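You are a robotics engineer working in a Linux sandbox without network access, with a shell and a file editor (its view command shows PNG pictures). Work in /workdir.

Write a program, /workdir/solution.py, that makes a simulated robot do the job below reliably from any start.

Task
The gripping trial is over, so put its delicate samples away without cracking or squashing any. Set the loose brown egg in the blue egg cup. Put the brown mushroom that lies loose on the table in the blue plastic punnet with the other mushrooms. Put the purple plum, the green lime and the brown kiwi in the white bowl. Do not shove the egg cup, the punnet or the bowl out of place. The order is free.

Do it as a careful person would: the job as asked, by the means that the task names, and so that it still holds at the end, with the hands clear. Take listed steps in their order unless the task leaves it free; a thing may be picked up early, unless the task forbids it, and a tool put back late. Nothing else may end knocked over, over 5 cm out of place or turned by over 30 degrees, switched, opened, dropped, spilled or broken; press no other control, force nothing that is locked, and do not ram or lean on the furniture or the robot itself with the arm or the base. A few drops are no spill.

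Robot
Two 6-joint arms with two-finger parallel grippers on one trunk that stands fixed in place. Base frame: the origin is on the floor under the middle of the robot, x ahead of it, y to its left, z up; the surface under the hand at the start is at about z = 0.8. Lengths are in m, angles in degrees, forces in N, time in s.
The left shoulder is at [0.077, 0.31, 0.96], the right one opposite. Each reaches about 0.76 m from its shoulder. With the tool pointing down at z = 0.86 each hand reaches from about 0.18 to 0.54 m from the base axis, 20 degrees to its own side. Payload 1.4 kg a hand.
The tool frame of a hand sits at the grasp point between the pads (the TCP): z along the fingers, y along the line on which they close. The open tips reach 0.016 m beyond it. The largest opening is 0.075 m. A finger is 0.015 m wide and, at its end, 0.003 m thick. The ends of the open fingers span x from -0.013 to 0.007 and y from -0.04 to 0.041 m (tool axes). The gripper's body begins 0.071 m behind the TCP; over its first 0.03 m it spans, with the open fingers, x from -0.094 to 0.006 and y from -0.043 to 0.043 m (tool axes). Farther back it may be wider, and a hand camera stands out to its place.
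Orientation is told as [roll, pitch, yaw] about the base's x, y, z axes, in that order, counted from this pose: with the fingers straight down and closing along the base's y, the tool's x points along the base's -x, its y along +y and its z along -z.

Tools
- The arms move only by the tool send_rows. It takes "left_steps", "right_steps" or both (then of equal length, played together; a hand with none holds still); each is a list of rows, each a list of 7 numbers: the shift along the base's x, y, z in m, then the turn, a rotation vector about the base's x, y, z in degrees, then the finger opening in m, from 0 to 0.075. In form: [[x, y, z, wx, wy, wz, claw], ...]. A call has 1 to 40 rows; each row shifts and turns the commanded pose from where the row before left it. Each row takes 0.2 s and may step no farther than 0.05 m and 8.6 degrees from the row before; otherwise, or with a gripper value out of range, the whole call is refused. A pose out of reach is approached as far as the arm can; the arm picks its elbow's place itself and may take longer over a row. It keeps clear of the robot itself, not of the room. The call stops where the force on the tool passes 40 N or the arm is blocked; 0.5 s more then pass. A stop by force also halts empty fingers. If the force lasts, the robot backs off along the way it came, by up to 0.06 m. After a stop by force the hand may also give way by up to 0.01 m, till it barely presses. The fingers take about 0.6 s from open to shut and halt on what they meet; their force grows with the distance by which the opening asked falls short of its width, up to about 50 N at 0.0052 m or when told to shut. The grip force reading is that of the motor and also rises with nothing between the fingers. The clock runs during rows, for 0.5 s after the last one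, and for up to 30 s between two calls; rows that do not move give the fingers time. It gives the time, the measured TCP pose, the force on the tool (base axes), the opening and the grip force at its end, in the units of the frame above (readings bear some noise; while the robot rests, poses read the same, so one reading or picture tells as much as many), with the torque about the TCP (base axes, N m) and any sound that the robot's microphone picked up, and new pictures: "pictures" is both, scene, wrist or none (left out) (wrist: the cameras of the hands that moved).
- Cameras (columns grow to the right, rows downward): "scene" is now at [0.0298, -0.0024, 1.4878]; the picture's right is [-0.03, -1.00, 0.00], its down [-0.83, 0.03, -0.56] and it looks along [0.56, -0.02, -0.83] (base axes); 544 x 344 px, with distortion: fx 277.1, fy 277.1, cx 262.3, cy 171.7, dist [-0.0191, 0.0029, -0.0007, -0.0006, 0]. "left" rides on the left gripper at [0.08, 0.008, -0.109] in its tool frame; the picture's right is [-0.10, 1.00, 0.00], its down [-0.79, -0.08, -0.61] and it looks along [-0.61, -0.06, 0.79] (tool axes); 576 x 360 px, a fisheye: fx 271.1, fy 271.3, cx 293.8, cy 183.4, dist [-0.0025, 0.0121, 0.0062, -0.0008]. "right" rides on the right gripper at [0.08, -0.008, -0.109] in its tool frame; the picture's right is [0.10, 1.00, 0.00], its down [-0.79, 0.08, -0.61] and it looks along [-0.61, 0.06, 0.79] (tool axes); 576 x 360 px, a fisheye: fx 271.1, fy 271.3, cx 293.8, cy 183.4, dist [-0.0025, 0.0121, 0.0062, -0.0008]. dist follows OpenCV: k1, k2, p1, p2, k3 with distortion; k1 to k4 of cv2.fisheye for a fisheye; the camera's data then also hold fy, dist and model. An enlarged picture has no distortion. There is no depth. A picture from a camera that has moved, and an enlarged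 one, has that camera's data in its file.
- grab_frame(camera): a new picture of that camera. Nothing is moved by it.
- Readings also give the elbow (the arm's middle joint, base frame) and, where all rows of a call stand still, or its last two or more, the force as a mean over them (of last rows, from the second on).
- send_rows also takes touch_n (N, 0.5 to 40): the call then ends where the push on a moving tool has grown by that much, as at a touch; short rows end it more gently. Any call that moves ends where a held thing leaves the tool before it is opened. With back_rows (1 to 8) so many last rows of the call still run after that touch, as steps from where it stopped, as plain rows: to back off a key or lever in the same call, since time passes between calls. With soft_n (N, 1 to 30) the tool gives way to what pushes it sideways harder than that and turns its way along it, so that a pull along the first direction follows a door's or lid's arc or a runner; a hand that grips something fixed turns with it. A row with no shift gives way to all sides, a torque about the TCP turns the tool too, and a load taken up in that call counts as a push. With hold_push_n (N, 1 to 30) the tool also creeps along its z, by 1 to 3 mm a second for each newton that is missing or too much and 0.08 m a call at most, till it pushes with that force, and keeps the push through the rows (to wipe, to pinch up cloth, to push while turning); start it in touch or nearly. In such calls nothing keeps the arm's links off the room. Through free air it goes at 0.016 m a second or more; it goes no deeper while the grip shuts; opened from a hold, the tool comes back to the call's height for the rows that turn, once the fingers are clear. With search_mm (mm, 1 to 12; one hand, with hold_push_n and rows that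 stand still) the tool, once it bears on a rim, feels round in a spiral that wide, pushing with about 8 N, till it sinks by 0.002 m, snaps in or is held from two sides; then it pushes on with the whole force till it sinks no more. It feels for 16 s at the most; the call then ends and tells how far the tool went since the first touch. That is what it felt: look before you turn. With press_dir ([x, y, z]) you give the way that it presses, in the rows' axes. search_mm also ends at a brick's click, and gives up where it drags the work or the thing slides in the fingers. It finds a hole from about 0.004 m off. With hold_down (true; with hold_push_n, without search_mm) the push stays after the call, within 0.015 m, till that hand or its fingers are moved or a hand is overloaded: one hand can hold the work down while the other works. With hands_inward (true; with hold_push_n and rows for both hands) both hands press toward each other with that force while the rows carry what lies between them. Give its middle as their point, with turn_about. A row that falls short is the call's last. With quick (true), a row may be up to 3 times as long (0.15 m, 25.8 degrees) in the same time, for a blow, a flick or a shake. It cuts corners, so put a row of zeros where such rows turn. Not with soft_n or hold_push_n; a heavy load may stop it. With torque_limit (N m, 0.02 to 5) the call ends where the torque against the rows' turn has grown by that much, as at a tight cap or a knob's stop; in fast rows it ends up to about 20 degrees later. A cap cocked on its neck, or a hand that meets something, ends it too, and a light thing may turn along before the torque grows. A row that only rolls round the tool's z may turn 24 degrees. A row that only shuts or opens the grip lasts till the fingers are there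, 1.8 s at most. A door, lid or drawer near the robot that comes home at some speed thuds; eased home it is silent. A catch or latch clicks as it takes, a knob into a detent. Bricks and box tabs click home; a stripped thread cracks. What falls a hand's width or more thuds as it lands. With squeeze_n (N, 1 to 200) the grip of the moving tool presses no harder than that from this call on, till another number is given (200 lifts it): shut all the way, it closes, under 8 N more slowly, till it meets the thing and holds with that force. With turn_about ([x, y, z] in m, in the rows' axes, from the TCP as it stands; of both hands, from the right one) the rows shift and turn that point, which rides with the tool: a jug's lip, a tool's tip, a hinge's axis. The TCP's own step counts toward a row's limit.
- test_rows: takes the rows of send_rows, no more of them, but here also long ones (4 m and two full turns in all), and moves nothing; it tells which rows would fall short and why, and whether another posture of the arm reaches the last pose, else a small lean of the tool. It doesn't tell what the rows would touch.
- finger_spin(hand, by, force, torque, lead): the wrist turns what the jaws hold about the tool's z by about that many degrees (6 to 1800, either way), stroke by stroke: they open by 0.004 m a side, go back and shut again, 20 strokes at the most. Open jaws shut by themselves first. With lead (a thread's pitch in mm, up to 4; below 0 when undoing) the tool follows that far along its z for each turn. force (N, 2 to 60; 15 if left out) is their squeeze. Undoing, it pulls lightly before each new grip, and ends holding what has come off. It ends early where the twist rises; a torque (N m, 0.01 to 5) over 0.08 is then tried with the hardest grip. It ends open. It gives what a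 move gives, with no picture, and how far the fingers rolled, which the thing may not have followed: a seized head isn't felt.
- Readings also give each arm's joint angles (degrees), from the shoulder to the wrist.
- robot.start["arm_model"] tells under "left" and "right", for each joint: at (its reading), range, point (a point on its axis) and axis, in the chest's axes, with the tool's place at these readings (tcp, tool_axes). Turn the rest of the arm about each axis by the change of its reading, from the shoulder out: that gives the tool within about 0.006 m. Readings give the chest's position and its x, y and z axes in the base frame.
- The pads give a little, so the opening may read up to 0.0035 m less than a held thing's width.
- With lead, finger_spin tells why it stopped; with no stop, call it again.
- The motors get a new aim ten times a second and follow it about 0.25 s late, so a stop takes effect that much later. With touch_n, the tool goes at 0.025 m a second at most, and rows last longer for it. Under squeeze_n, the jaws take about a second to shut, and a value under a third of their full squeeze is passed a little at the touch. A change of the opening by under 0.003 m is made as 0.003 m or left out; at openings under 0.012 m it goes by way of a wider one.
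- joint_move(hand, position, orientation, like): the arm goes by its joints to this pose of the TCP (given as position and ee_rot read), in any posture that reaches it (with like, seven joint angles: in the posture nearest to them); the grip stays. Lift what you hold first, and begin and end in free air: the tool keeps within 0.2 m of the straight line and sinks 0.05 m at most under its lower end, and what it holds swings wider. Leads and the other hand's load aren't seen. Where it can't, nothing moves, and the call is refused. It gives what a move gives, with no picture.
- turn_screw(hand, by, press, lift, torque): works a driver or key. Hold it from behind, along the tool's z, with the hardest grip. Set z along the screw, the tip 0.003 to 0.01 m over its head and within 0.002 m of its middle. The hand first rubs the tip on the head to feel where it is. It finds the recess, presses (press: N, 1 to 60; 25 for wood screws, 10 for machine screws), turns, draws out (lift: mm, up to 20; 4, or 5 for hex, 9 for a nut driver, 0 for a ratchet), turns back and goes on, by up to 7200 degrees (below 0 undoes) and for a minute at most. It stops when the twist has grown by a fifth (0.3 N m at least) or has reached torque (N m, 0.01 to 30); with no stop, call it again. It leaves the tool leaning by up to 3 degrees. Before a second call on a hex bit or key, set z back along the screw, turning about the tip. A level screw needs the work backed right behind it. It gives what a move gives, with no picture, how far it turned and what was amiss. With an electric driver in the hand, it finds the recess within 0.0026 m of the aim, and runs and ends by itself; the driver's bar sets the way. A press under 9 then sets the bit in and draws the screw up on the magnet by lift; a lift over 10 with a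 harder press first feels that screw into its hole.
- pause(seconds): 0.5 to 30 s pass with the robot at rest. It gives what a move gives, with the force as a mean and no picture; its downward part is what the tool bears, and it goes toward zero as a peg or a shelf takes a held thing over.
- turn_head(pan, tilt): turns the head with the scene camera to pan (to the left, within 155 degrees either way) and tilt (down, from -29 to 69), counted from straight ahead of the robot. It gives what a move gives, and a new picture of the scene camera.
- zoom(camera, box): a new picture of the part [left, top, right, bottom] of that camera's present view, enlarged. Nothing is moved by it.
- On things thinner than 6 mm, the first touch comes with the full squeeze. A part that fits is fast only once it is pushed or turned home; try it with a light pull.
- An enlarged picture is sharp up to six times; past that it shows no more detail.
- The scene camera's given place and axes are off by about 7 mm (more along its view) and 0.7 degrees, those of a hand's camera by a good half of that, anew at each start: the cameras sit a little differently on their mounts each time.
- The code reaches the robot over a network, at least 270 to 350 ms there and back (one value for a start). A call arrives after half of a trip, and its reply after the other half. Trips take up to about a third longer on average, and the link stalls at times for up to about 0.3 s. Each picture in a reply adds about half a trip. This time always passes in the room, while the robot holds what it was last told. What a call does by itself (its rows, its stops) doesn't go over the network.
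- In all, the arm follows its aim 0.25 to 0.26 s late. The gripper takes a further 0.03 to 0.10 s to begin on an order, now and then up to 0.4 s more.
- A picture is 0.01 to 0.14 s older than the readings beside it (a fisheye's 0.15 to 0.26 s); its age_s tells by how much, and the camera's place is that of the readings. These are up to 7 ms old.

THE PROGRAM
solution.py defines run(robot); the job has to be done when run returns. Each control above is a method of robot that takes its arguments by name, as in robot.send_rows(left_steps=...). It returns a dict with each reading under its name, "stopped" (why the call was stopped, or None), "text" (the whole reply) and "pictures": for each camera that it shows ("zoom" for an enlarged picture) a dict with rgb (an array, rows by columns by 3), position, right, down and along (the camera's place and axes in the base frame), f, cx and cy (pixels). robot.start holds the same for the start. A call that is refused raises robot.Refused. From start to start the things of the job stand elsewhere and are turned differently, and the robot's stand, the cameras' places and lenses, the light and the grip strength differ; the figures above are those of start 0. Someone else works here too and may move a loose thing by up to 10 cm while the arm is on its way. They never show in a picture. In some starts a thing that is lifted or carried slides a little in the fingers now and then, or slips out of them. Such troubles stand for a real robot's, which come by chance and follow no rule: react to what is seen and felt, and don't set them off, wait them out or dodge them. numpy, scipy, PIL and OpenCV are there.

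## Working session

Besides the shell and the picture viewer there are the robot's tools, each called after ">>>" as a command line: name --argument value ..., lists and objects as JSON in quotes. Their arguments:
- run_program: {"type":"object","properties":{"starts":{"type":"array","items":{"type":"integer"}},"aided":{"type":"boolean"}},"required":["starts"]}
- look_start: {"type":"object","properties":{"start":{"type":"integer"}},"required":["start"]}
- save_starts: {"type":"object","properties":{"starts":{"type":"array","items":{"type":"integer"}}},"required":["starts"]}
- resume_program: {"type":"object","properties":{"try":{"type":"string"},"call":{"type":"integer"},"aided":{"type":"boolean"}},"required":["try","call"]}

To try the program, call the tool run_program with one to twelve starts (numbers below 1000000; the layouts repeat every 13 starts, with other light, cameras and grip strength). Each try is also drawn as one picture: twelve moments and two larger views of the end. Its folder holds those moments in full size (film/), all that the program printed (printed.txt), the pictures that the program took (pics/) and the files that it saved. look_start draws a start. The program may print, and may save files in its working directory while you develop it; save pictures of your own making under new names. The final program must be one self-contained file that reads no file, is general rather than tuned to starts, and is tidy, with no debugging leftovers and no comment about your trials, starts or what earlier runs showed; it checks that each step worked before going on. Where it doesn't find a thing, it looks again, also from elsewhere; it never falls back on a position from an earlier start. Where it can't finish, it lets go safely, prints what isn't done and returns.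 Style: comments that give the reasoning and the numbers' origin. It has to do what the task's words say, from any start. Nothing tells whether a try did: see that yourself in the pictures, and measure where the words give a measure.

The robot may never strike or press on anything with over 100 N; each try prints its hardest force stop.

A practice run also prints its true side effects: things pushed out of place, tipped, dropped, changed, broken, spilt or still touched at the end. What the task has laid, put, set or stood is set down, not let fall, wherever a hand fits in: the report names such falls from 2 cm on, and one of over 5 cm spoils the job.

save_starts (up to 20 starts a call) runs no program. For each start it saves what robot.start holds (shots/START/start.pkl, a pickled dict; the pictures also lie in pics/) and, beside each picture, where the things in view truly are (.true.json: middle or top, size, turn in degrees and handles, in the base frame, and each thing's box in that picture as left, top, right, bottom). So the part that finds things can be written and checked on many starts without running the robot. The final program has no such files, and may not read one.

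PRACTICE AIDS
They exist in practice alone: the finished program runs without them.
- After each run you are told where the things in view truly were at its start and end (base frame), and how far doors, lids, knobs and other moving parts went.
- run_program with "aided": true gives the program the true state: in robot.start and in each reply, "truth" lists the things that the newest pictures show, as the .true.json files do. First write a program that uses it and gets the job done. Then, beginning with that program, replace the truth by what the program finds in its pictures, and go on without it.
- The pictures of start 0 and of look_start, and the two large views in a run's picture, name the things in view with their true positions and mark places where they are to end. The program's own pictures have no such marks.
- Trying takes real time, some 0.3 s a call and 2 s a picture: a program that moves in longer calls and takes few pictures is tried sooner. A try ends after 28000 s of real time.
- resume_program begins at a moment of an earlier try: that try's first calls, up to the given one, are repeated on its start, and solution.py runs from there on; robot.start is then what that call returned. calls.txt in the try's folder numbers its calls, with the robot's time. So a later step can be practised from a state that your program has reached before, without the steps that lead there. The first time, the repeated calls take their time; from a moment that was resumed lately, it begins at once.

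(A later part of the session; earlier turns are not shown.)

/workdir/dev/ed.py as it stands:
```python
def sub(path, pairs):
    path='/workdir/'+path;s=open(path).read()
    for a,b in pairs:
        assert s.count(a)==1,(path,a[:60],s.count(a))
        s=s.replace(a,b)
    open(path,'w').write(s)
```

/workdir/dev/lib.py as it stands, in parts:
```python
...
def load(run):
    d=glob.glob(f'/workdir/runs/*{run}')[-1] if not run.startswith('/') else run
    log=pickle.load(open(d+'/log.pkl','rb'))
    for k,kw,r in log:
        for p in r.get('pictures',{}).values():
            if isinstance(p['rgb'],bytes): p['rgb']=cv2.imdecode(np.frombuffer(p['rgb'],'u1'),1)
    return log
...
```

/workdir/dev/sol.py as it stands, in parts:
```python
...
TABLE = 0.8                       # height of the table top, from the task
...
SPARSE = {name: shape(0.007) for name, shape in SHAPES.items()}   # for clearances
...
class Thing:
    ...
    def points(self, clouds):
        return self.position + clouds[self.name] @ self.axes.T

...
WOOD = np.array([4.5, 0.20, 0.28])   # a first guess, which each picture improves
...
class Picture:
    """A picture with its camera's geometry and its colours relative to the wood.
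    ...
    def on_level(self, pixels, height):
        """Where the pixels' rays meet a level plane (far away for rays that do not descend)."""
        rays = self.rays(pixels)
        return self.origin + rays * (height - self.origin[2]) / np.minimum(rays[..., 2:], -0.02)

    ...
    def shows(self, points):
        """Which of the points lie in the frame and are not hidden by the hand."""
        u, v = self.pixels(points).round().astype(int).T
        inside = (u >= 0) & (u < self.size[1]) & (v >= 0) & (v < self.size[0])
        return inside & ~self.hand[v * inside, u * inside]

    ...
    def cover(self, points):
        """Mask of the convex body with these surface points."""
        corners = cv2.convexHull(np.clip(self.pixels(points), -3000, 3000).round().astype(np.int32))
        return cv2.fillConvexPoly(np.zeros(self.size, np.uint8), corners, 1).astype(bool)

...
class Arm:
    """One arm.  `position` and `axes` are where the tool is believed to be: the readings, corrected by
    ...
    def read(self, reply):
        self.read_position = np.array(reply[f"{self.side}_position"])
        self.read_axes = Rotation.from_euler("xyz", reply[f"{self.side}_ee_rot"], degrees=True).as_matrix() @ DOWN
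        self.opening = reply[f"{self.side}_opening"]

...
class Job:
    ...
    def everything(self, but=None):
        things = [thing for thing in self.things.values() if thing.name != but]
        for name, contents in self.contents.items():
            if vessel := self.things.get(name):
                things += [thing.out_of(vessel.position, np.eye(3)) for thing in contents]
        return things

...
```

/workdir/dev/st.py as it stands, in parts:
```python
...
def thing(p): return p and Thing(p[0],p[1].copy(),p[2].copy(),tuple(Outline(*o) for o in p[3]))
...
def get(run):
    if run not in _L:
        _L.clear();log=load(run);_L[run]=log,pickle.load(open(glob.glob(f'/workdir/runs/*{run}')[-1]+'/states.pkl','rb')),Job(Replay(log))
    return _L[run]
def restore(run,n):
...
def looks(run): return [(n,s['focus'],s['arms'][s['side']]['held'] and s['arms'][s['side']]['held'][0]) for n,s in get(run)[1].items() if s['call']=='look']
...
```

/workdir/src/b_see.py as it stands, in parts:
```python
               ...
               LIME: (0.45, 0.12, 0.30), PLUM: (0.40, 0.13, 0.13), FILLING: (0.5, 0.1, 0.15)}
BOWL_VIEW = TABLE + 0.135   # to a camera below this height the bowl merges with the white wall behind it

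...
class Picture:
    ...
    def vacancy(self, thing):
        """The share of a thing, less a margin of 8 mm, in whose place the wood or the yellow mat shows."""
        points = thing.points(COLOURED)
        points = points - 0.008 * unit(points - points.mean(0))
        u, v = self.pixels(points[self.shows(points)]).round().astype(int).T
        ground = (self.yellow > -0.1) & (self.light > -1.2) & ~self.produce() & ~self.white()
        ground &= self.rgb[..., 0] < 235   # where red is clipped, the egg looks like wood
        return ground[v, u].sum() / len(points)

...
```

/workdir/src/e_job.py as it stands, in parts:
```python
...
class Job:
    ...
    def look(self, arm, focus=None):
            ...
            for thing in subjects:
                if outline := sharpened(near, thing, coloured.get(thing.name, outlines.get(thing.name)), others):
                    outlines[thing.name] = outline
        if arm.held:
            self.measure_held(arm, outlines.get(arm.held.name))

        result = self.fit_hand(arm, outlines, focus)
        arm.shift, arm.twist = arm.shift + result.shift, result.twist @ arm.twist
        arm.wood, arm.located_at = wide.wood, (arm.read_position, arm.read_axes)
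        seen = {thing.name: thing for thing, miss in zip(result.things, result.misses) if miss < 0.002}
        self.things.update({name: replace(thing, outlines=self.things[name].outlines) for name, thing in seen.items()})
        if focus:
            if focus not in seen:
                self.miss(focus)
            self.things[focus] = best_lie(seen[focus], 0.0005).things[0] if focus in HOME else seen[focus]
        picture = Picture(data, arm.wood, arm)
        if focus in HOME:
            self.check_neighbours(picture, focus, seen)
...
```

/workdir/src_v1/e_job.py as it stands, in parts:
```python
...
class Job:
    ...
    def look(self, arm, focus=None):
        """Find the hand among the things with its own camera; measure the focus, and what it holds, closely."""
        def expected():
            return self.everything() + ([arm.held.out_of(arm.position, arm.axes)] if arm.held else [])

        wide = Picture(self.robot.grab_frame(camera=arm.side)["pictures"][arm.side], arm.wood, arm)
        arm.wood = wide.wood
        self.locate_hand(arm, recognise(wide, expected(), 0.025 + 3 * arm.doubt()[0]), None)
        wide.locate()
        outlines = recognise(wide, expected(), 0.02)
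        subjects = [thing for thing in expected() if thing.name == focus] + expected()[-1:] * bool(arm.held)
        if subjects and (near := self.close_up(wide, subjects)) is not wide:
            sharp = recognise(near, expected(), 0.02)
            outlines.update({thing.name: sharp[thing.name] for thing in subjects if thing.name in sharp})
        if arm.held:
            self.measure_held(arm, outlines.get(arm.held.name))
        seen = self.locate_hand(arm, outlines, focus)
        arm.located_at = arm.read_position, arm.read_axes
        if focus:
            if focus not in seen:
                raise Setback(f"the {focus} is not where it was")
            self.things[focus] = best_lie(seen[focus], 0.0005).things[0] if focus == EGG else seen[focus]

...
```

```bash
cd /workdir/dev; cat tail.py mk.py ev.py R.txt build.py n.sh; ls ../runs | tail -30
```

```text
# ======== development only ========
import pickle, time, traceback
np.set_printoptions(precision=1, suppress=True, linewidth=170)
_run = run
LOG, TXT, CAP = [], [], 420
def note(*a): TXT.append(' '.join(str(x) for x in a))
_NM={'egg':EGG,'egg cup':CUP,'brown mushroom':MUSHROOM,'mushroom punnet':PUNNET,'plum':PLUM,'cereal bowl':BOWL,'lime':LIME,'kiwi':KIWI}
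class Rec:
    def __init__(s, robot): s.r, s.start, s.Refused, s.truth, s.t, s.n = robot, robot.start, robot.Refused, {}, 0, 0; LOG.append(('start', {}, robot.start))
    def __getattr__(s, k):
        def call(**kw):
            if s.n > CAP: raise KeyboardInterrupt('too many calls')
            r = getattr(s.r, k)(**kw); LOG.append((k, kw, r)); s.t = r.get('time', s.t); s.n += 1
            for t in r.get('truth') or []:
                if t['name'] in _NM and t['centre'][0] < 0.95: s.truth[_NM[t['name']]] = t
            return r
        return call
def hpr(R):
    e = Rotation.from_matrix(R @ DOWN.T).as_euler('ZXY', degrees=True); return np.array([e[0], -e[2], e[1]]).round(0)
def _wrap(cls, name, after):
    f = getattr(cls, name)
    def g(self, *a, **k):
        t = time.process_time()
        try: r = f(self, *a, **k)
        except Setback as e: note(f'#{getattr(self.robot, "n", 0)} !', name, e); raise
        after(self, a, r, time.process_time() - t); return r
    setattr(cls, name, g)
def _true(j, n):
    t = j.robot.truth.get(n)
    if t is None: return None
    p = np.array(t['centre'])
    if n in VESSELS: p[2] = TABLE
    if n == MUSHROOM: p[2] += 0.0048
    return p
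def _err(j, t):
    p = _true(j, t.name); return '' if p is None else f'err{(t.position - p) * 1000}'
def _lie(t): a = t.axes[:, 0]; return f'h{np.degrees(np.arctan2(a[1], a[0])):.0f}/d{-np.degrees(np.arcsin(a[2])):.0f}'
SAID = {}
def _survey(j, a, r, dt):
    note(f'#{j.robot.n} t={j.robot.t:.0f} SURVEY cpu{dt:.1f} done', sorted(j.done()), {k: len(v) for k, v in j.contents.items()})
    for t in j.everything():
        if t.name in j.things and length(SAID.get(t.name, 0) - t.position) > 1e-4: SAID[t.name] = t.position; note('     ', t.name, t.position * 1000, _lie(t), _err(j, t))
def _look(j, a, r, dt):
    arm, f = a[0], (a[1:] or [None])[0]
    s = f'#{j.robot.n} t={j.robot.t:.0f} look {arm.side} {f} cpu{dt:.1f} at{arm.position * 1000}{hpr(arm.axes)} shift{arm.shift * 1000} twist{turn_between(np.eye(3), arm.twist)}'
    if f: s += f' {_lie(j.things[f])} {_err(j, j.things[f])}'
    if arm.held: s += f' held{arm.held.position * 1000} {_err(j, arm.held.out_of(arm.position, arm.axes))}'
    note(s)
_fit, TWICE = fit, []
def fit(things, *a):
    r = _fit(things, *a)
    if len(a) > 1 and (TWICE.append(0) or len(TWICE) % 2 == 0): note('        fit', ' '.join(f'{t.name[:5]}:{len(t.outlines[0].rays)}/{m * 1000:.1f}/{length(t.position - g.position) * 1000:.0f}' for t, g, m in zip(r.things, things, r.misses)))
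    return r
_wrap(Job, 'survey', _survey); _wrap(Job, 'look', _look)
def _appr(j, a, r, dt):
    arm = a[0]
    note(f'#{j.robot.n} t={j.robot.t:.0f} ARRIVED {a[1]} cpu{dt:.1f} at{arm.position * 1000}{hpr(arm.axes)}')
    if VERBOSE: j.robot.grab_frame(camera=arm.side)
    if arm.held:
        h = arm.held.out_of(arm.position, arm.axes); note('      release', h.position * 1000, _lie(h), _err(j, h), 'true', _true(j, h.name) is not None and _true(j, h.name) * 1000, j.robot.truth.get(h.name, {}).get('tilt'))
_wrap(Job, 'approach', _appr)
_wrap(Job, 'cost_with', lambda j, a, r, dt: note('   cost', a[0].side, a[1], round(r, 1), f'cpu{dt:.1f}'))
_wrap(Job, 'take', lambda j, a, r, dt: note(f'#{j.robot.n} TOOK', a[1], 'opening', a[0].opening, 'held', a[0].held.position * 1000))
_step = Job.step
def step(j):
    try: return _step(j)
    except Setback as e: note('  !! step', e); raise
    except Exception: note(traceback.format_exc()); print(traceback.format_exc()[-500:]); raise
Job.step = step
def _insp(j, a, r, dt):
    v = j.things[a[0]]; e = _true(j, a[0]); e = 0 if e is None else v.position - e
    note(f'#{j.robot.n} inspect', a[0], 'hand' if a[1].arm else 'head', len(j.contents[a[0]]), a[0] == CUP and round(SC['egg'], 2), *[f'{t.name}{t.position * 1000}{_err(j, t.out_of(v.position - e, np.eye(3)))}' for t in j.contents[a[0]] if t.name != FILLING])
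_wrap(Job, 'inspect', _insp)
_wrap(Picture, 'vacancy', lambda p, a, r, dt: r > 0.1 and note('      vacancy', 'hand' if p.arm else 'head', a[0].name, round(r, 2)))
VERBOSE = False
def run(robot):
    global VERBOSE
    VERBOSE = 'truth' in robot.start
    t = time.time()
    try: _run(Rec(robot))
    except BaseException: note(traceback.format_exc()); print(traceback.format_exc()[-600:])
    finally:
        note('real', round(time.time() - t))
        for k, kw, r in LOG:
            for p in r.get('pictures', {}).values():
                if isinstance(p['rgb'], np.ndarray): p['rgb'] = cv2.imencode('.png', p['rgb'])[1].tobytes()
        pickle.dump(LOG, open('log.pkl', 'wb')); open('notes.txt', 'w').write('\n'.join(TXT) + '\n')
        pickle.dump(STATES, open('states.pkl', 'wb'))
STATES = {}
def _plain(t): return t and (t.name, t.position, t.axes, [(o.origin, o.rays, o.blur, o.traced) for o in t.outlines])
def _snap(name):
    f = getattr(Job, name)
    def g(j, *a):
        STATES[j.robot.n + 1] = dict(call=name, side=a and a[0].side, focus=(a[1:] or [None])[0], things=[_plain(t) for t in j.things.values()],
            contents={k: [_plain(t) for t in v] for k, v in j.contents.items()}, handled=set(j.handled), last_seen=dict(j.last_seen), truth=dict(j.robot.truth),
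            arms={m.side: {**{k: v for k, v in vars(m).items() if k not in ('robot', 'kinematics', 'taken')}, 'held': _plain(m.held)} for m in j.arms})
        return f(j, *a)
    setattr(Job, name, g)
_snap('look'); _snap('survey')
from st import *
ims=[]
for a in sys.argv[1:]:
  run,ns=a.split(':')
  for n in ns.split(','):
    n=max(l[0] for l in looks(run) if l[0]<=int(n));job,arm,f=restore(run,n);d=get(run)[0][n][2]['pictures'][arm.side];p=Picture(d,arm.wood,arm)
    print(run,n,'before',arm.wood.round(2).tolist(),'now',p.wood.round(2).tolist(),'start',Picture(get(run)[0][0][2]['pictures'][arm.side],WOOD,Arm(job.robot,arm.side)).wood.round(2).tolist())
    im=d['rgb'][...,::-1].copy();ims.append(im.copy());im[p.produce()]=(0,0,255);im[p.blue()]=(255,0,0);im[p.white()]=(255,0,255);ims.append(im)
sheet(ims,2,520)
from st import *
from collections import defaultdict
E=defaultdict(list)
if 'off' in sys.argv: sol.sharpened=lambda p,t,o,a:o
_s=sol.sharpened;LAST={}
def sh(p,t,o,a):
    r=_s(p,t,o,a);LAST[t.name]=('T' if r and r.traced else 'c' if r else '-')+str(len(r.rays) if r else '');return r
sol.sharpened=sh
for run in [a for a in sys.argv[1:] if 'start' in a]:
    for n,focus,held in looks(run):
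        if not focus: continue
        job,arm,_=restore(run,n);LAST.clear()
        try: job.look(arm,focus)
        except Setback as e: print(run,n,e,LAST);continue
        for name,v in LAST.items(): E['tr '+name+('H' if name==held else '')].append(v[0]=='T')
        if held:
            h=arm.held.out_of(arm.position,arm.axes);e=((h.position-job.truth[held].position)-(job.things[focus].position-job.truth[focus].position))*1000
            f=unit(arm.axes[:,2]*[1,1,0]-arm.axes[:,0]*[1,1,0]*.7);e=np.array([e@f,e@np.cross(UP,f),e[2]])
            E[held].append(e)
            if 'v' in sys.argv or length(e)>(12 if held==MUSHROOM else 8): print(run,n,held,e,LAST,'held',arm.held.position*1000)
for k,v in sorted(E.items()): print(k,len(v),np.mean(v,0).round(2),'' if k[:2]=='tr' else np.std(v,0),end='; ' if k[:2]=='tr' else '\n')
012_start11 012_start12 012_start14 012_start16 013_start13 013_start15 013_start17 013_start18 013_start19 013_start20 013_start21 013_start22 013_start23 013_start27 013_start29
import glob,sys
src=''.join(open(f).read() for f in sorted(glob.glob('/workdir/src/[a-y]_*.py')))
if sys.argv[1:]!=['clean']: src+=open('/workdir/dev/tail.py').read()
open('/workdir/solution.py','w').write(src);compile(src,'s','exec')
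#!/bin/bash
# usage: n.sh RUN [grep pattern]
grep -v "  fit " /workdir/runs/*$1/notes.txt | sed 's/  */ /g; s/ cpu[0-9.]*//; s/\[ /[/g; s/ \]/]/g' | grep -E "${2:-.}" | cut -c1-${3:-210}
007_start11
008_start0
009_start0
009_start5
010_start1
010_start3
011_start10
011_start11
011_start12
011_start2
011_start4
011_start7
011_start8
011_start9
012_start11
012_start12
012_start14
012_start16
013_start13
013_start15
013_start17
013_start18
013_start19
013_start20
013_start21
013_start22
013_start23
013_start24
013_start27
013_start29
```

```bash
cd /workdir; sed -n 118,136p src/b_see.py; cat dev/st.py; cd dev; python build.py; python mk.py 013_start22:116,141 
```

```text
        u, v = self.pixels(points).round().astype(int).T
        inside = (u >= 0) & (u < self.size[1]) & (v >= 0) & (v < self.size[0])
        return inside & ~self.hand[v * inside, u * inside]

    def wood_colour(self, colour, guess):
        """The commonest hue near the guess among the pixels that look at the table in front of the robot."""
        v, u = np.mgrid[0:self.size[0]:4, 0:self.size[1]:4]
        spot = self.on_level(np.stack([u, v], -1), TABLE)
        sample = colour[v, u][(spot[..., 0] > 0.25) & (spot[..., 0] < 0.8) & (np.abs(spot[..., 1]) < 0.6)]
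        wood = guess
        for window in (0.12, 0.08, 0.05):
            near = sample[(np.abs(sample[:, 1:] - wood[1:]) < window).all(1)]
            if len(near) < 0.04 * u.size:
                return guess
            wood = np.median(near[near[:, 0] >= np.percentile(near[:, 0], 30)], 0)
        return wood

    def cover(self, points):
        """Mask of the convex body with these surface points."""
"""restore(run, n) -> job at the look/survey that begins with call n"""
from lib import *
import sol
_L={}
def thing(p): return p and Thing(p[0],p[1].copy(),p[2].copy(),tuple(Outline(*o) for o in p[3]))
class Replay:
    def __init__(s,log): s.log,s.start,s.n=log,log[0][2],0
    def grab_frame(s,camera):
        s.n=next(i for i in range(s.n0,len(s.log)) if s.log[i][0]=='grab_frame' and s.log[i][1]['camera']==camera);return s.log[s.n][2]
    def zoom(s,camera,box):
        if s.log[s.n+1][0]=='zoom': s.n+=1;return s.log[s.n][2]
        return {'pictures':{'zoom':s.log[s.n0][2]['pictures'][camera]}}
def get(run):
    if run not in _L:
        _L.clear();log=load(run);_L[run]=log,pickle.load(open(glob.glob(f'/workdir/runs/*{run}')[-1]+'/states.pkl','rb')),Job(Replay(log))
    return _L[run]
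def restore(run,n):
    log,S,job=get(run);s=S[n];job.robot.n0=job.robot.n=n
    job.things={p[0]:thing(p) for p in s['things']};job.contents={k:[thing(p) for p in v] for k,v in s['contents'].items()}
    job.handled,job.last_seen=set(s['handled']),dict(s['last_seen']);job.astray=[]
    for a in job.arms: vars(a).update(s['arms'][a.side]);a.held=thing(a.held)
    o=[r for k,kw,r in log[:n] if k=='turn_head']
    if o: job.overview=Picture(o[-1]['pictures']['scene'])
    T={}
    for k,kw,r in log[:n+1]: T.update({NM[t['name']]:t for t in r.get('truth') or [] if t['name'] in NM and t['centre'][0]<.95})
    job.truth=true_things(T.values());job.raw=T
    return job,{a.side:a for a in job.arms}.get(s['side'] or 0),s['focus']
def looks(run): return [(n,s['focus'],s['arms'][s['side']]['held'] and s['arms'][s['side']]['held'][0]) for n,s in get(run)[1].items() if s['call']=='look']
SHOW={}
_fh=Job.fit_hand
def fh(s,arm,o,f=None):
    SHOW.update({m:(v.rays@arm.axes) for m,v in o.items()}) if 'first' in SHOW else SHOW.update(first=None);return _fh(s,arm,o,f)
Job.fit_hand=fh
def show(run,n,zoomed=True):
    job,arm,focus=restore(run,n);log=get(run)[0];SHOW.clear();msg=''
    try: job.look(arm,focus)
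    except Setback as e: msg=str(e)
    ims=[]
    for m in [n]+[n+1]*(zoomed and log[n+1][0]=='zoom'):
        d=list(log[m][2]['pictures'].values())[0];p=Picture(d,arm.wood,arm);im=d['rgb'][...,::-1].copy()
        for t in job.everything()+[p.held]*bool(p.held):
            if p.shows(t.points(SPARSE)).any() and t.name!=FILLING: draw(im,p,t.points(COLOURED),(0,255,0))
        for o in SHOW.values():
            if o is not None: draw(im,p,p.origin+o@arm.axes.T,(0,0,255),False)
        cv2.putText(im,f'{run} {m} {msg}',(5,20),0,.6,(0,255,0),2);ims.append(im)
    return ims
if __name__=='__main__':
    ims=[]
    for a in sys.argv[1:]:
        run,ns=a.split(':')
        for n in ns.split(','): ims+=show(run,max(l[0] for l in looks(run) if l[0]<=int(n)))
    sheet(ims,2,520)
013_start22 116 before [4.289999961853027, 0.03999999910593033, 0.03999999910593033] now [5.03000020980835, -0.03999999910593033, 0.05000000074505806] start [5.090000152587891, 0.18000000715255737, 0.27000001072883606]
013_start22 140 before [4.900000095367432, -0.03999999910593033, 0.05000000074505806] now [4.909999847412109, -0.03999999910593033, 0.05000000074505806] start [5.090000152587891, 0.18000000715255737, 0.27000001072883606]
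```

```bash
cd /workdir/dev; cat lib.py | head -50; cat > wd.py <<'E'
from st import *
for run in sys.argv[1:]:
    log,S,job=get(run)
    w0={s:Picture(log[0][2]['pictures'][s],WOOD,Arm(job.robot,s)).wood for s in('left','right')}
    out={'left':[],'right':[]}
    for n,f,h in looks(run):
        job,arm,_=restore(run,n);d=log[n][2]['pictures'][arm.side];p=Picture(d,arm.wood,arm)
        v,u=np.mgrid[0:p.size[0]:4,0:p.size[1]:4];spot=p.on_level(np.stack([u,v],-1),TABLE)
        m=np.any([p.cover(t.points(SPARSE)) for t in job.everything()+[p.held]*bool(p.held) if p.shows(t.points(SPARSE)).any()]+[p.hand],0)
        k=(spot[...,0]>.43)&(spot[...,0]<.72)&(abs(spot[...,1])<.55)&~m[v,u]
        rgb=p.rgb[v,u][k];l=np.log(rgb+6);c=np.stack([l.mean(1),l[:,0]-l[:,1],l[:,1]-l[:,2]],1)
        clip=rgb.max(1)>240
        a=np.median(c[~clip],0) if (~clip).sum()>20 else np.zeros(3)
        out[arm.side].append(f'{n}:{a[0]:.1f}/{a[1]*100:.0f}/{a[2]*100:.0f}'+(f'c{clip.mean()*100:.0f}' if clip.mean()>.1 else '')+(f'[{p.wood[1]*100:.0f}/{p.wood[2]*100:.0f}]' if abs(p.wood[1:]-a[1:]).max()>.04 else ''))
    for s in out: print(run[4:],s[0],f'{w0[s][0]:.1f}/{w0[s][1]*100:.0f}/{w0[s][2]*100:.0f} |',*out[s])
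E
python wd.py 013_start22 013_start17 013_start27 013_start13 013_start19 013_start24 2>&1 | cut -c1-900
```

```text
import glob,pickle,json,sys,time
src=''.join(open(f).read() for f in sorted(glob.glob('/workdir/src/[a-y]_*.py')))
open('/workdir/dev/sol.py','w').write(src)
sys.path.insert(0,'/workdir/dev')
from sol import *
np.set_printoptions(precision=1,suppress=True,linewidth=170)
def tool_of(r,h): return np.array(r[h+'_position']),Rotation.from_euler('xyz',r[h+'_ee_rot'],degrees=True).as_matrix()@DOWN,r[h+'_opening']
def draw(im,pic,pts,col,hull=True):
    px=pic.pixels(pts)
    if hull: cv2.polylines(im,[cv2.convexHull((px*8).round().astype('i4'))],True,col,1,cv2.LINE_AA,3)
    else:
        for p in px: cv2.circle(im,tuple(int(v) for v in p.round()),1,col,-1)
def sheet(ims,cols,w,path='/workdir/dev/m1.png'):
    ims=[cv2.resize(i,(w,int(w*i.shape[0]/i.shape[1])),interpolation=cv2.INTER_AREA) for i in ims]
    rows=[]
    for i in range(0,len(ims),cols):
        r=ims[i:i+cols];h=max(a.shape[0] for a in r)
        r=[np.pad(a,((0,h-a.shape[0]),(0,0),(0,0))) for a in r]+[np.zeros((h,w,3),'u1')]*(cols-len(r));rows.append(np.hstack(r))
    cv2.imwrite(path,np.vstack(rows))
def load(run):
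    d=glob.glob(f'/workdir/runs/*{run}')[-1] if not run.startswith('/') else run
    log=pickle.load(open(d+'/log.pkl','rb'))
    for k,kw,r in log:
        for p in r.get('pictures',{}).values():
            if isinstance(p['rgb'],bytes): p['rgb']=cv2.imdecode(np.frombuffer(p['rgb'],'u1'),1)
    return log
def pics(log,ns,cols=3,w=480):
    ims=[]
    for n in ns:
        for p in log[n][2].get('pictures',{}).values():
            im=p['rgb'][...,::-1].copy();cv2.putText(im,str(n),(5,20),0,.7,(0,255,0),2);ims.append(im)
    sheet(ims,cols,w)
NM={"egg":EGG,"egg cup":CUP,"brown mushroom":MUSHROOM,"mushroom punnet":PUNNET,"plum":PLUM,"cereal bowl":BOWL,"lime":LIME,"kiwi":KIWI}
def true_things(th):
    W={}
    for t in th:
        if t['name'] in NM:
            n=NM[t['name']];p=np.array(t['centre'])
            if n in VESSELS: p[2]=TABLE
            if n==MUSHROOM and t.get('tilt',0)<25: p[2]+=0.0048
            W[n]=Thing(n,p)
    return W
class FakeRobot:
    def __init__(s,log): s.start=log[0][2]
def views(run):
    """yield (n, camera, Picture, arm, truth things, wide picture)"""
    log=load(run);arms={h:Arm(FakeRobot(log),h) for h in('left','right')};W={};wide=None
    for n,(k,kw,r) in enumerate(log):
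        if 'left_position' in r:
            for a in arms.values(): a.read(r)
start22 l 5.1/18/27 | 18:4.4/16/23c13 23:4.4/18/26 31:4.9/16/25c59[14/18] 38:4.9/18/26c55[6/13] 92:4.8/16/26[-4/5] 96:4.5/17/22[-4/6] 104:4.9/18/26c20[-2/4] 107:4.8/18/28[4/4] 116:4.6/15/22c46[-4/5] 122:4.5/15/22c45[-4/5] 128:4.5/15/21c44[-4/5] 134:4.4/15/22c45[-4/5] 140:4.5/15/22c44[-4/5] 144:4.9/16/27[-4/5] 152:4.8/17/25c36[-4/8] 155:4.9/17/25c32[-4/8]
start22 r 4.8/15/25 | 45:4.9/15/27 49:4.6/15/26 57:4.7/13/26 64:4.7/14/27 70:4.9/15/27 74:4.8/15/27 82:5.1/7/37 88:5.1/7/37
start17 l 4.5/17/30 | 109:4.8/15/30 113:4.7/15/30 117:4.7/15/30 125:4.7/15/30 128:4.6/16/31 137:4.8/15/29 141:4.9/14/28 150:4.8/16/31 153:4.8/15/31 162:4.8/15/30 166:4.8/15/29 178:4.8/16/31 182:4.8/16/31 186:4.9/16/31 190:4.8/16/31 198:4.7/15/32 201:4.8/15/32
start17 r 4.8/18/31 | 18:4.8/19/30 22:4.8/19/30 31:5.0/19/31c34 38:5.0/19/31c21 44:5.1/18/31 48:5.1/18/31 56:5.0/19/31c13 63:5.0/19/31c14 71:5.1/19/31 75:5.1/19/31 79:5.0/19/31 90:5.1/19/31c22 93:5.0/18/33c40 96:5.0/12/41c40 104:5.1/11/41
start27 l 5.0/19/22 | 101:5.0/20/23 105:5.0/20/23 113:5.0/20/24 117:4.9/20/24 131:5.2/19/21 135:5.1/19/21 144:5.1/19/20 147:5.1/18/19 156:5.2/18/20 159:5.1/18/20 170:5.2/18/20 174:5.1/18/20 182:5.0/18/19 185:5.1/17/18 200:5.0/19/24 204:5.1/19/21 208:5.1/18/21 216:5.0/19/22 220:4.9/19/23
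start27 r 5.0/17/21 | 18:5.0/18/23 22:5.0/18/23 30:4.9/19/24 38:4.4/28/26[19/25] 46:5.1/17/23 50:5.0/17/22 54:5.1/17/23 62:5.0/18/23 69:4.9/18/23 76:5.1/16/19 80:5.1/16/19 88:4.8/17/21 95:4.0/14/11[17/21]
start13 l 5.1/12/18 | 92:5.0/13/19 96:5.1/13/19 100:5.0/13/19 108:5.1/13/19 111:5.1/13/19 120:5.1/14/19 124:5.1/14/19 132:5.2/13/19 135:5.1/13/18
start13 r 5.2/18/23 | 18:5.2/18/24c16 22:5.0/18/24c49 30:5.2/17/24c26 36:5.2/17/24c45 41:5.2/17/22c17 45:5.2/17/23c50 53:5.2/18/24c52 60:5.2/18/24c41 67:5.3/18/24c40 71:5.2/18/24c60 79:4.8/17/21c23 86:4.9/17/21c23
start19 l 5.1/13/26 | 103:5.0/14/29 107:4.8/14/28 115:5.0/14/27 118:5.0/14/28 128:5.1/14/27 132:5.0/13/25 140:4.3/9/25[14/27] 143:4.8/10/25
start19 r 4.9/17/33 | 18:4.9/18/34 22:4.9/18/35 27:5.0/18/34 35:4.9/18/35 42:5.0/18/35 50:4.9/17/34 54:4.9/17/34 62:5.0/18/34 69:5.0/18/34 76:4.9/16/32 80:5.0/16/32 88:5.0/15/29 96:5.0/15/30
start24 l 4.8/20/29 | 98:4.9/21/30 103:5.0/21/30 111:5.0/20/29 131:4.8/22/33 134:4.9/22/33 146:5.0/20/29 150:4.9/20/29 158:5.1/20/29 161:4.9/20/29 171:5.0/19/27 185:5.0/19/27 189:5.0/20/29 194:5.0/20/29c14
start24 r 5.0/19/32 | 18:5.0/18/30 22:5.0/18/30c27 30:5.2/19/31c62 37:5.2/18/31c39 44:5.1/18/30 48:5.2/18/30 56:5.2/20/32c69 63:5.2/19/31c11 71:5.1/19/30 75:5.1/19/30 83:4.9/15/24c57 90:5.3/15/25c38
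```

```bash
cd /workdir/dev; python - <<'E'
from ed import sub
sub('src/b_see.py',[('''        sample = colour[v, u][(spot[..., 0] > 0.25) & (spot[..., 0] < 0.8) & (np.abs(spot[..., 1]) < 0.6)]
        wood = guess
        for window in (0.12, 0.08, 0.05):
''','''        on_table = (spot[..., 0] > 0.3) & (spot[..., 0] < 0.8) & (np.abs(spot[..., 1]) < 0.6)
        sample = colour[v, u][on_table & (self.rgb[v, u, 0] < CLIPPED)]
        wood = guess
        for window in (0.12, 0.08, 0.05) if guess is WOOD else (0.04,):
'''),
('''        """The commonest hue near the guess among the pixels that look at the table in front of the robot."""''',
'''        """The commonest hue near the guess among the pixels that look at the table in front of the robot.

        A camera keeps its cast while its exposure changes, so a hue that is once found is only touched up.
        """'''),
('''BOWL_VIEW =''','''CLIPPED = 240   # from this level on, red no longer keeps step with the other channels
BOWL_VIEW ='''),
("self.rgb[..., 0] < 235","self.rgb[..., 0] < CLIPPED")])
sub('src/e_job.py',[("        arm.wood, arm.located_at = wide.wood, (arm.read_position, arm.read_axes)\n","        arm.located_at = arm.read_position, arm.read_axes\n")])
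sub('dev/st.py',[("a.held=thing(a.held)\n","a.held=thing(a.held);a.wood=W0[a.side]\n"),("    log,S,job=get(run);s=S[n]","    log,S,job=get(run);W0=job.__dict__.setdefault('W0',{a.side:a.wood for a in job.arms});s=S[n]")])
E
python mk.py 013_start22:31,38,116 013_start24:56 013_start17:96 013_start22:82
```

```text
013_start22 31 before [5.090000152587891, 0.18000000715255737, 0.27000001072883606] now [5.090000152587891, 0.18000000715255737, 0.27000001072883606] start [5.090000152587891, 0.18000000715255737, 0.27000001072883606]
013_start22 38 before [5.090000152587891, 0.18000000715255737, 0.27000001072883606] now [5.090000152587891, 0.18000000715255737, 0.27000001072883606] start [5.090000152587891, 0.18000000715255737, 0.27000001072883606]
013_start22 116 before [5.090000152587891, 0.18000000715255737, 0.27000001072883606] now [5.139999866485596, 0.17000000178813934, 0.25999999046325684] start [5.090000152587891, 0.18000000715255737, 0.27000001072883606]
013_start24 56 before [4.980000019073486, 0.1899999976158142, 0.3199999928474426] now [5.230000019073486, 0.1899999976158142, 0.3199999928474426] start [4.980000019073486, 0.1899999976158142, 0.3199999928474426]
013_start17 96 before [4.789999961853027, 0.18000000715255737, 0.3100000023841858] now [4.789999961853027, 0.18000000715255737, 0.3100000023841858] start [4.789999961853027, 0.18000000715255737, 0.3100000023841858]
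013_start22 82 before [4.820000171661377, 0.15000000596046448, 0.25] now [4.659999847412109, 0.1599999964237213, 0.2800000011920929] start [4.820000171661377, 0.15000000596046448, 0.25]
```

View /workdir/dev/m1.png

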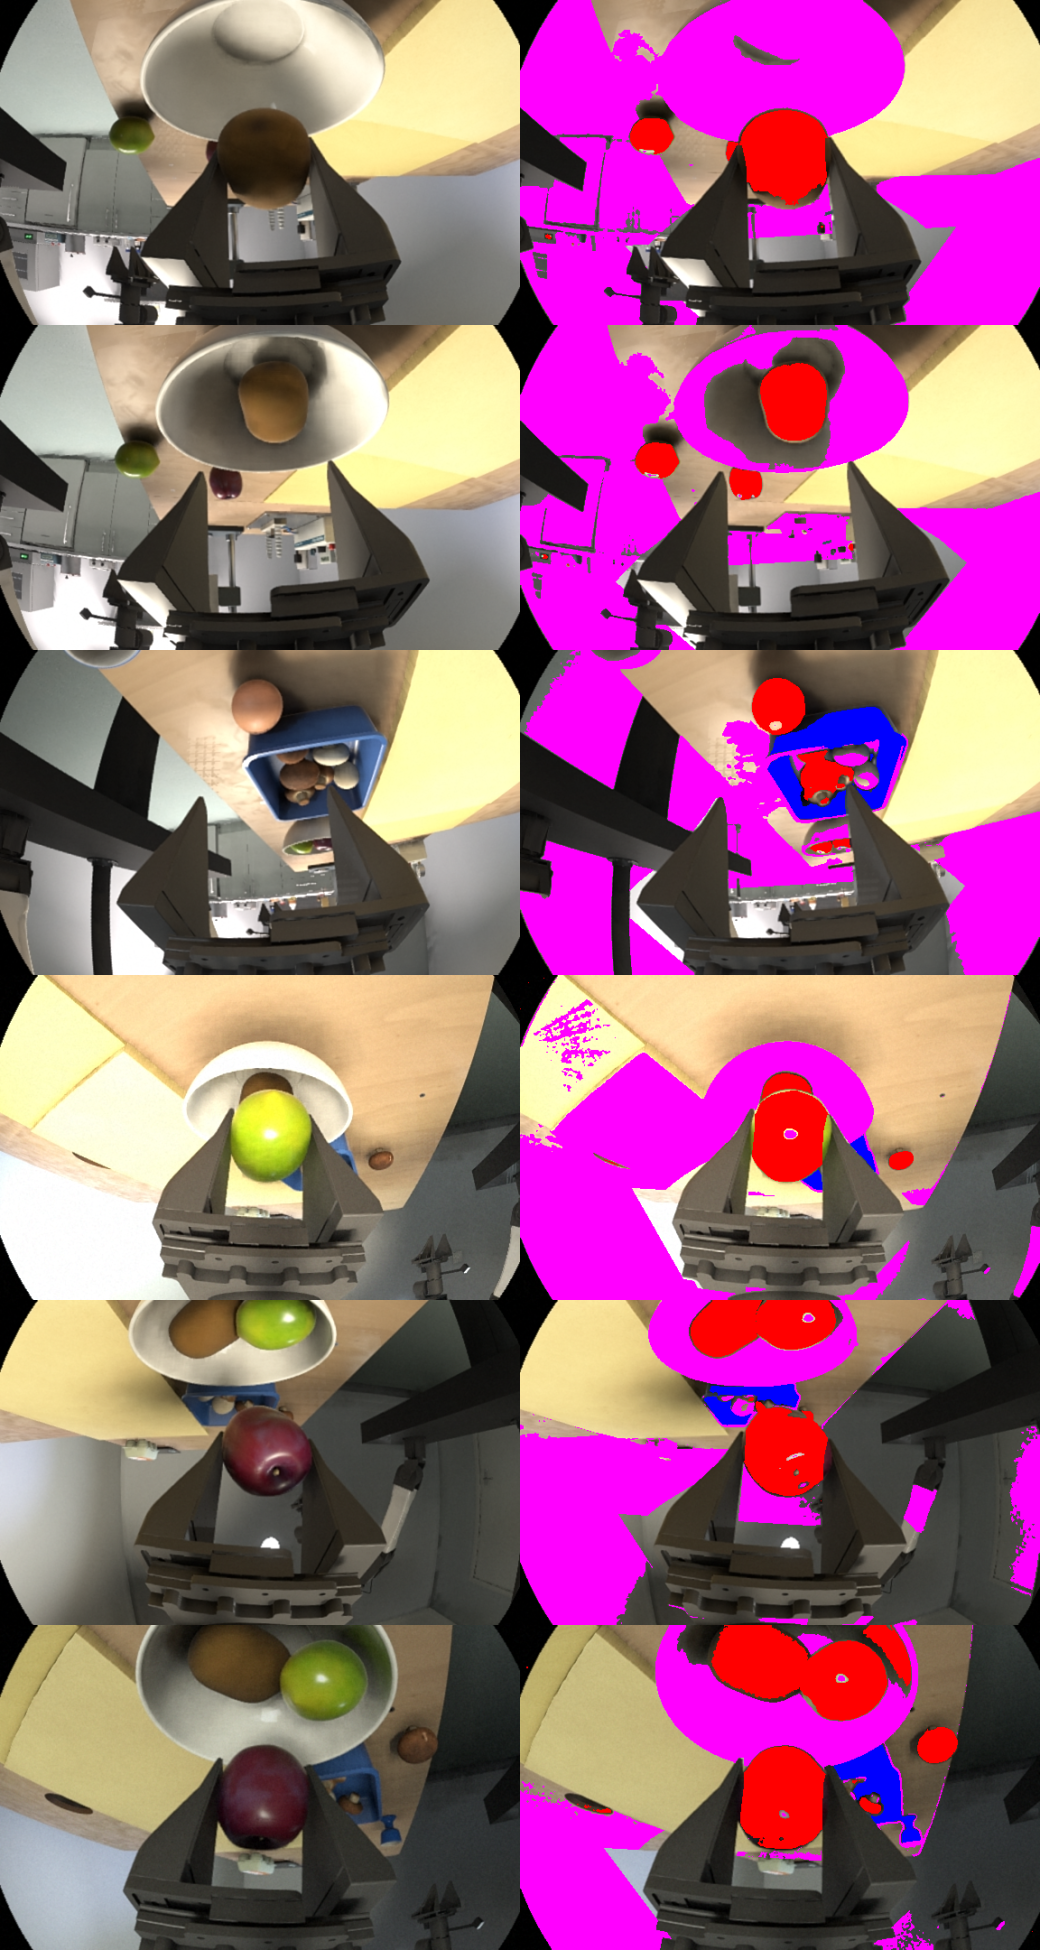

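```bash
cd /workdir/dev; time python ev.py $(cat R.txt) 2>&1 | cut -c1-220
```

```text
013_start15 30 the bowl is not where it was {'bowl': 'T22', 'kiwi': 'T52'}
013_start23 99 the mushroom is not where it was {'mushroom': '-'}
013_start27 105 the mushroom is not where it was {'mushroom': '-'}
013_start27 147 egg [-0.2 -1.1  8.3] {'egg cup': 'T29', 'egg': 'T51'} held [-13.8   0.7   2.3]
egg 35 [-2.2  0.1  1. ] [2.2 1.6 3. ]
kiwi 15 [-0.5 -0.7 -1.2] [2.7 0.8 1.6]
lime 15 [ 0.8 -0.6 -0.5] [1.7 1.  1. ]
mushroom 32 [ 1.5 -0.4 -3.7] [2.7 1.7 2. ]
plum 17 [ 1.7 -0.4 -0.6] [2.2 1.4 1.3]
tr bowl 92 0.99 ; tr egg 48 1.0 ; tr egg cup 35 0.91 ; tr eggH 35 1.0 ; tr kiwi 34 1.0 ; tr kiwiH 15 1.0 ; tr lime 32 1.0 ; tr limeH 15 1.0 ; tr mushroom 37 1.0 ; tr mushroomH 32 1.0 ; tr plum 34 1.0 ; tr plumH 17 1.0 ; 
real	2m27.884s
user	3m21.680s
sys	0m0.787s
```

```bash
cd /workdir/dev; python st.py 013_start27:147,144 013_start15:30; cd ..; dev/n.sh 013_start27 | sed -n '/^#13[0-9]/,/^#16[0-9]/p' | head -30; dev/n.sh 013_start15 '^#(2|3|4)[0-9] '
```

```text
#133 t=232 look left egg at[584.9 256. 919.][-19. 27. -1.] shift[11.1 13.7 -1.7] twist[-0.9 -0.3 1.6] h-20/d11 err[13. 13.8 1.3]
#137 t=237 look left egg at[609.7 253.6 860.2][-20. 25. 0.] shift[11.8 13.6 -0.5] twist[-0.7 -0.2 1.1] h-20/d9 err[11.4 11.4 0.2]
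#138 t=242 ARRIVED egg at[608.4 250.1 822.6][-20. 25. 0.]
#141 TOOK egg opening 0.0409 held [-10.9 0. 4.2]
#145 t=263 look left egg cup at[524.9 425.6 955.8][120. -53. -1.] shift[6.2 13.1 11.2] twist[-0.8 -0.8 0.6] h0/d-0 err[8. 12.6 -0.1] held[-13.9 0.7 2.8] err[4.5 12.6 8.9]
#148 t=267 look left egg cup at[609.5 393.6 899.9][121. -54. 0.] shift[7.4 14.1 10.6] twist[-0.9 -0.8 0.7] h0/d-0 err[7.8 12. -0.1] held[-13.8 0.7 2.3] err[6.7 11.6 8.4]
#152 ! approach the left hand does not get to its place
 !! step the left hand does not get to its place
#157 t=294 look left None at[518.8 300.2 909.3][-93. 15. -2.] shift[8.2 14.5 8.5] twist[-0.5 0.6 1.1] held[-12.6 -1.4 3.5] err[6.7 13.2 10.2]
#160 t=298 look left None at[523. 289.8 856.5][-93. 15. 0.] shift[8. 14.5 8.3] twist[-0.5 0.7 1.1] held[-12.9 -1.6 3.9] err[6.8 12.4 9.1]
#20 t=26 look right kiwi at[488.1 65. 898.1][-13. 47. 3.] shift[8. -5.2 -4.] twist[1.7 -2.4 -3.3] h-15/d-8 err[4.3 1.7 -0.6]
#24 t=29 look right kiwi at[502.9 66.7 857.9][-10. 45. -1.] shift[7.3 -2.6 -3.9] twist[1.4 -2.1 -3.2] h-15/d-8 err[7.8 -2.8 0.2]
#25 t=33 ARRIVED kiwi at[508.8 60.3 823.8][-10. 45. -0.]
#28 TOOK kiwi opening 0.0505 held [-5.7 0. -0.4]
#31 ! look the bowl is not where it was
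#31 ! approach the bowl is not where it was
#34 t=50 look right None at[447.7 -191.1 911.3][56. 44. 1.] shift[1.8 1. -4.7] twist[1. 2.5 -3.7] held[-4.3 0.5 -0.7] err[5.8 1.3 -2.3]
#37 t=54 look right None at[469. -172.5 855.2][57. 45. 0.] shift[2.1 0.1 -4.1] twist[1.1 2.3 -4.] held[-5.4 0.4 -0.] err[5.8 3.9 -2.]
#38 t=57 ARRIVED None at[467.6 -172.1 825.3][58. 45. 0.]
#46 t=69 SURVEY done [] {'punnet': 5, 'bowl': 0, 'egg cup': 0}
```

View /workdir/dev/m1.png

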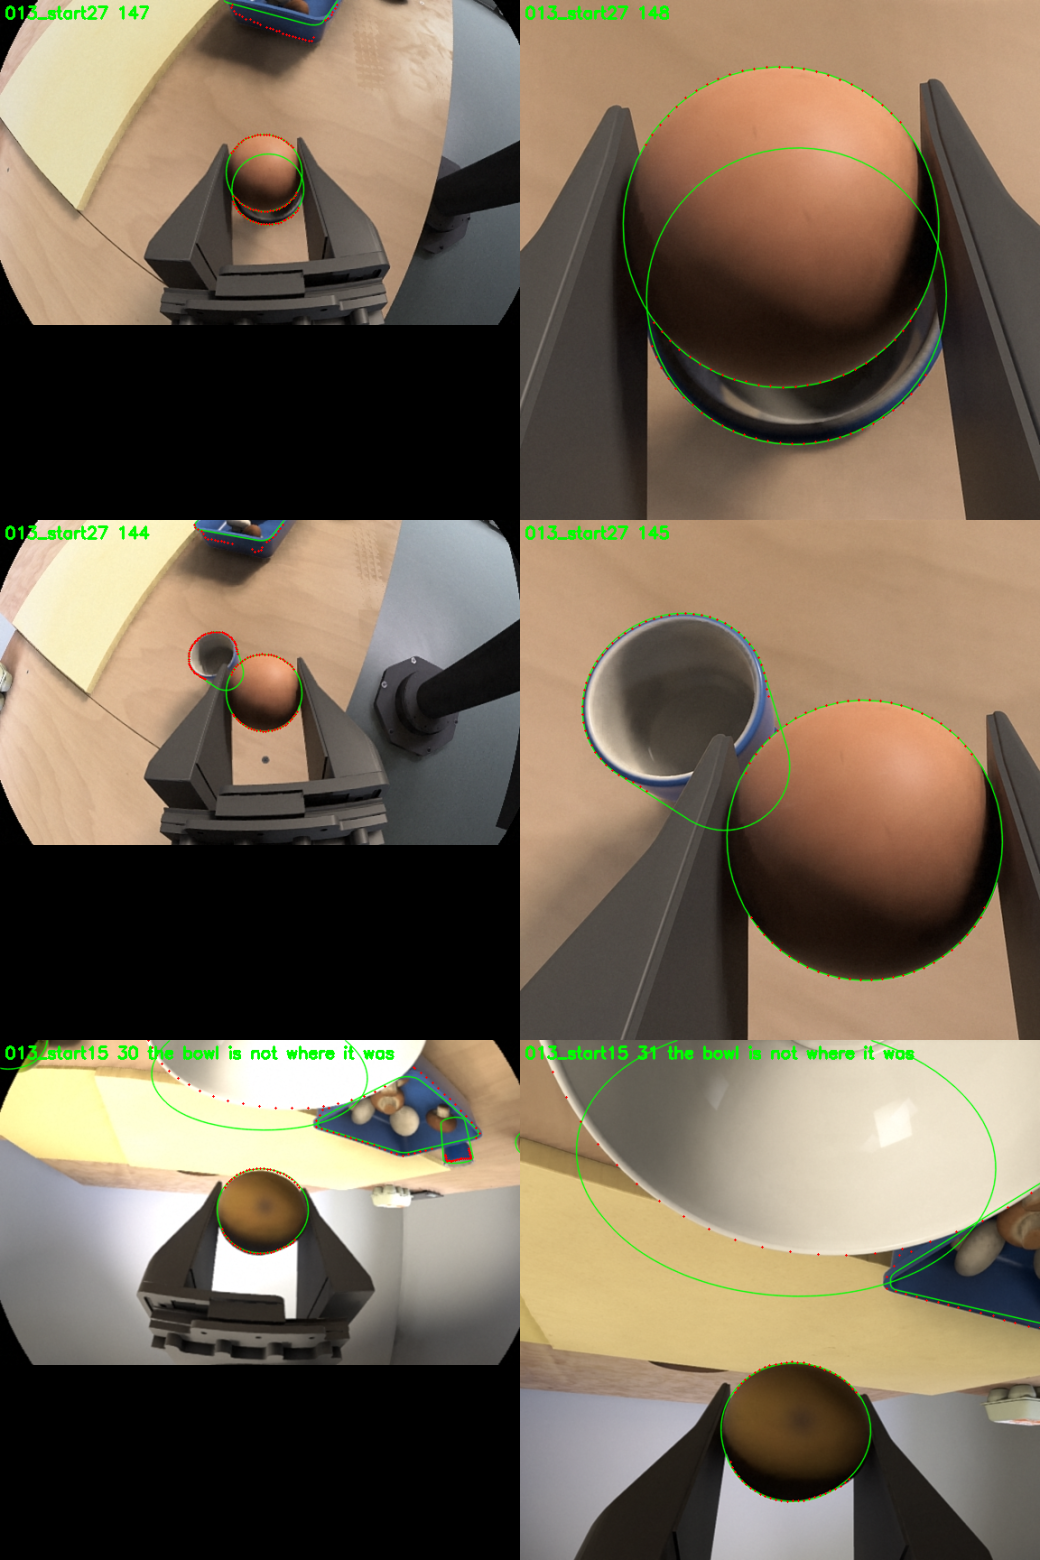

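```bash
cd /workdir/dev; cat rows.py; python rows.py 013_start27 147 156 | cut -c1-200; cat > ds.py <<'E'
from lib import *
# small correction calls that follow a descent: commanded vs achieved
import re
for run in open('R.txt').read().split():
    log=pickle.load(open(f'/workdir/runs/{run}/log.pkl','rb'));txt=open(f'/workdir/runs/{run}/notes.txt').read();out=[]
    for n,what in re.findall(r'#(\d+) t=\d+ ARRIVED (\w+)',txt):
        n=int(n);seq=[]
        while log[n][0]=='send_rows':
            k=[k for k in log[n][1] if k.endswith('_steps')][0];side=k[:-6];seq.append((np.array(log[n][1][k])[:,:3].sum(0),np.array(log[n][2][side+'_position'])));n-=1
        seq=seq[::-1]
        if len(seq)>1: out.append(what[:4]+':'+' '.join(f'{c[2]*1000:.0f}>{(p-q)[2]*1000:.0f}' for (c,p),(_,q) in zip(seq[1:],seq)))
    print(run[4:],*out,sep=' | ')
E
python ds.py
```

```text
from lib import *
from plan import hpr
log=load(sys.argv[1]);T={}
for n,(k,kw,r) in enumerate(log):
    T.update({NM[t['name']]:t for t in r.get('truth') or [] if t['name'] in NM and t['centre'][0]<.95})
    if int(sys.argv[2])<=n<=int(sys.argv[3]) and k=='send_rows':
        s='left' if 'left_steps' in kw else 'right'
        P,A,o=tool_of(r,s);rows=np.array(kw[s+'_steps']);print(n,len(rows),(rows[:,:3].sum(0)*1000).round(),(P*1000).round(),hpr(A),o,np.round(r[s+'_ft_force']),np.round(r[s+'_joint angles']),(r['stopped'] or '')[11:40],*[np.array(T[x]['centre'])*1000 for x in sys.argv[4:]])
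149 4 [ -2.   6. -24.] [602. 382. 875.] [120 -53   0] 0.0409 [-1. -0.  3.] [-26.  65.   0.  52.  57.  37.  97.] 
150 2 [-0. -1. -6.] [602. 381. 875.] [120 -54   0] 0.0409 [-2. -0.  4.] [-26.  65.   0.  53.  56.  36.  97.] 
151 2 [-1.  2. -6.] [602. 382. 875.] [120 -56   0] 0.0409 [2. 2. 4.] [-26.  65.   0.  53.  55.  35.  97.] 
152 2 [-1.  0. -6.] [602. 381. 874.] [120 -57  -1] 0.0409 [-1.  0.  6.] [-26.  65.   0.  54.  54.  34.  97.] 
153 11 [ 3.  1. 90.] [600. 382. 922.] [120 -55   0] 0.0409 [ 2.  1. -2.] [-26.  62.   0.  48.  64.  36.  97.] 
154 40 [-86. -87. -23.] [514. 298. 904.] [  4   6 -32] 0.0409 [10.  2. -0.] [-11.  52.   0.  53.  73.  57.  -4.] 
155 37 [ -3. -12.  -3.] [511. 286. 901.] [-94  15  -2] 0.0409 [ 1. -0. -2.] [  2.  45.   0.  59.  78.  75. -92.] 
start11
start12 | egg:-1>-0
start14 | egg:-3>0 -0>-0 -7>0
start16 | plum:10>5
start13
start15
start17 | kiwi:7>3 | plum:7>4 | bowl:-8>-8 | None:-2>-0 | egg:-7>-0 -6>-1 -6>-0
start18
start19 | bowl:9>3
start20 | punn:4>-3
start21
start22 | egg:-3>-0 -4>-0 -3>-0
start23 | mush:8>4
start27 | egg:-3>0 -3>0 -3>-0
start29 | egg:-6>-1 2>0 -7>-1
```

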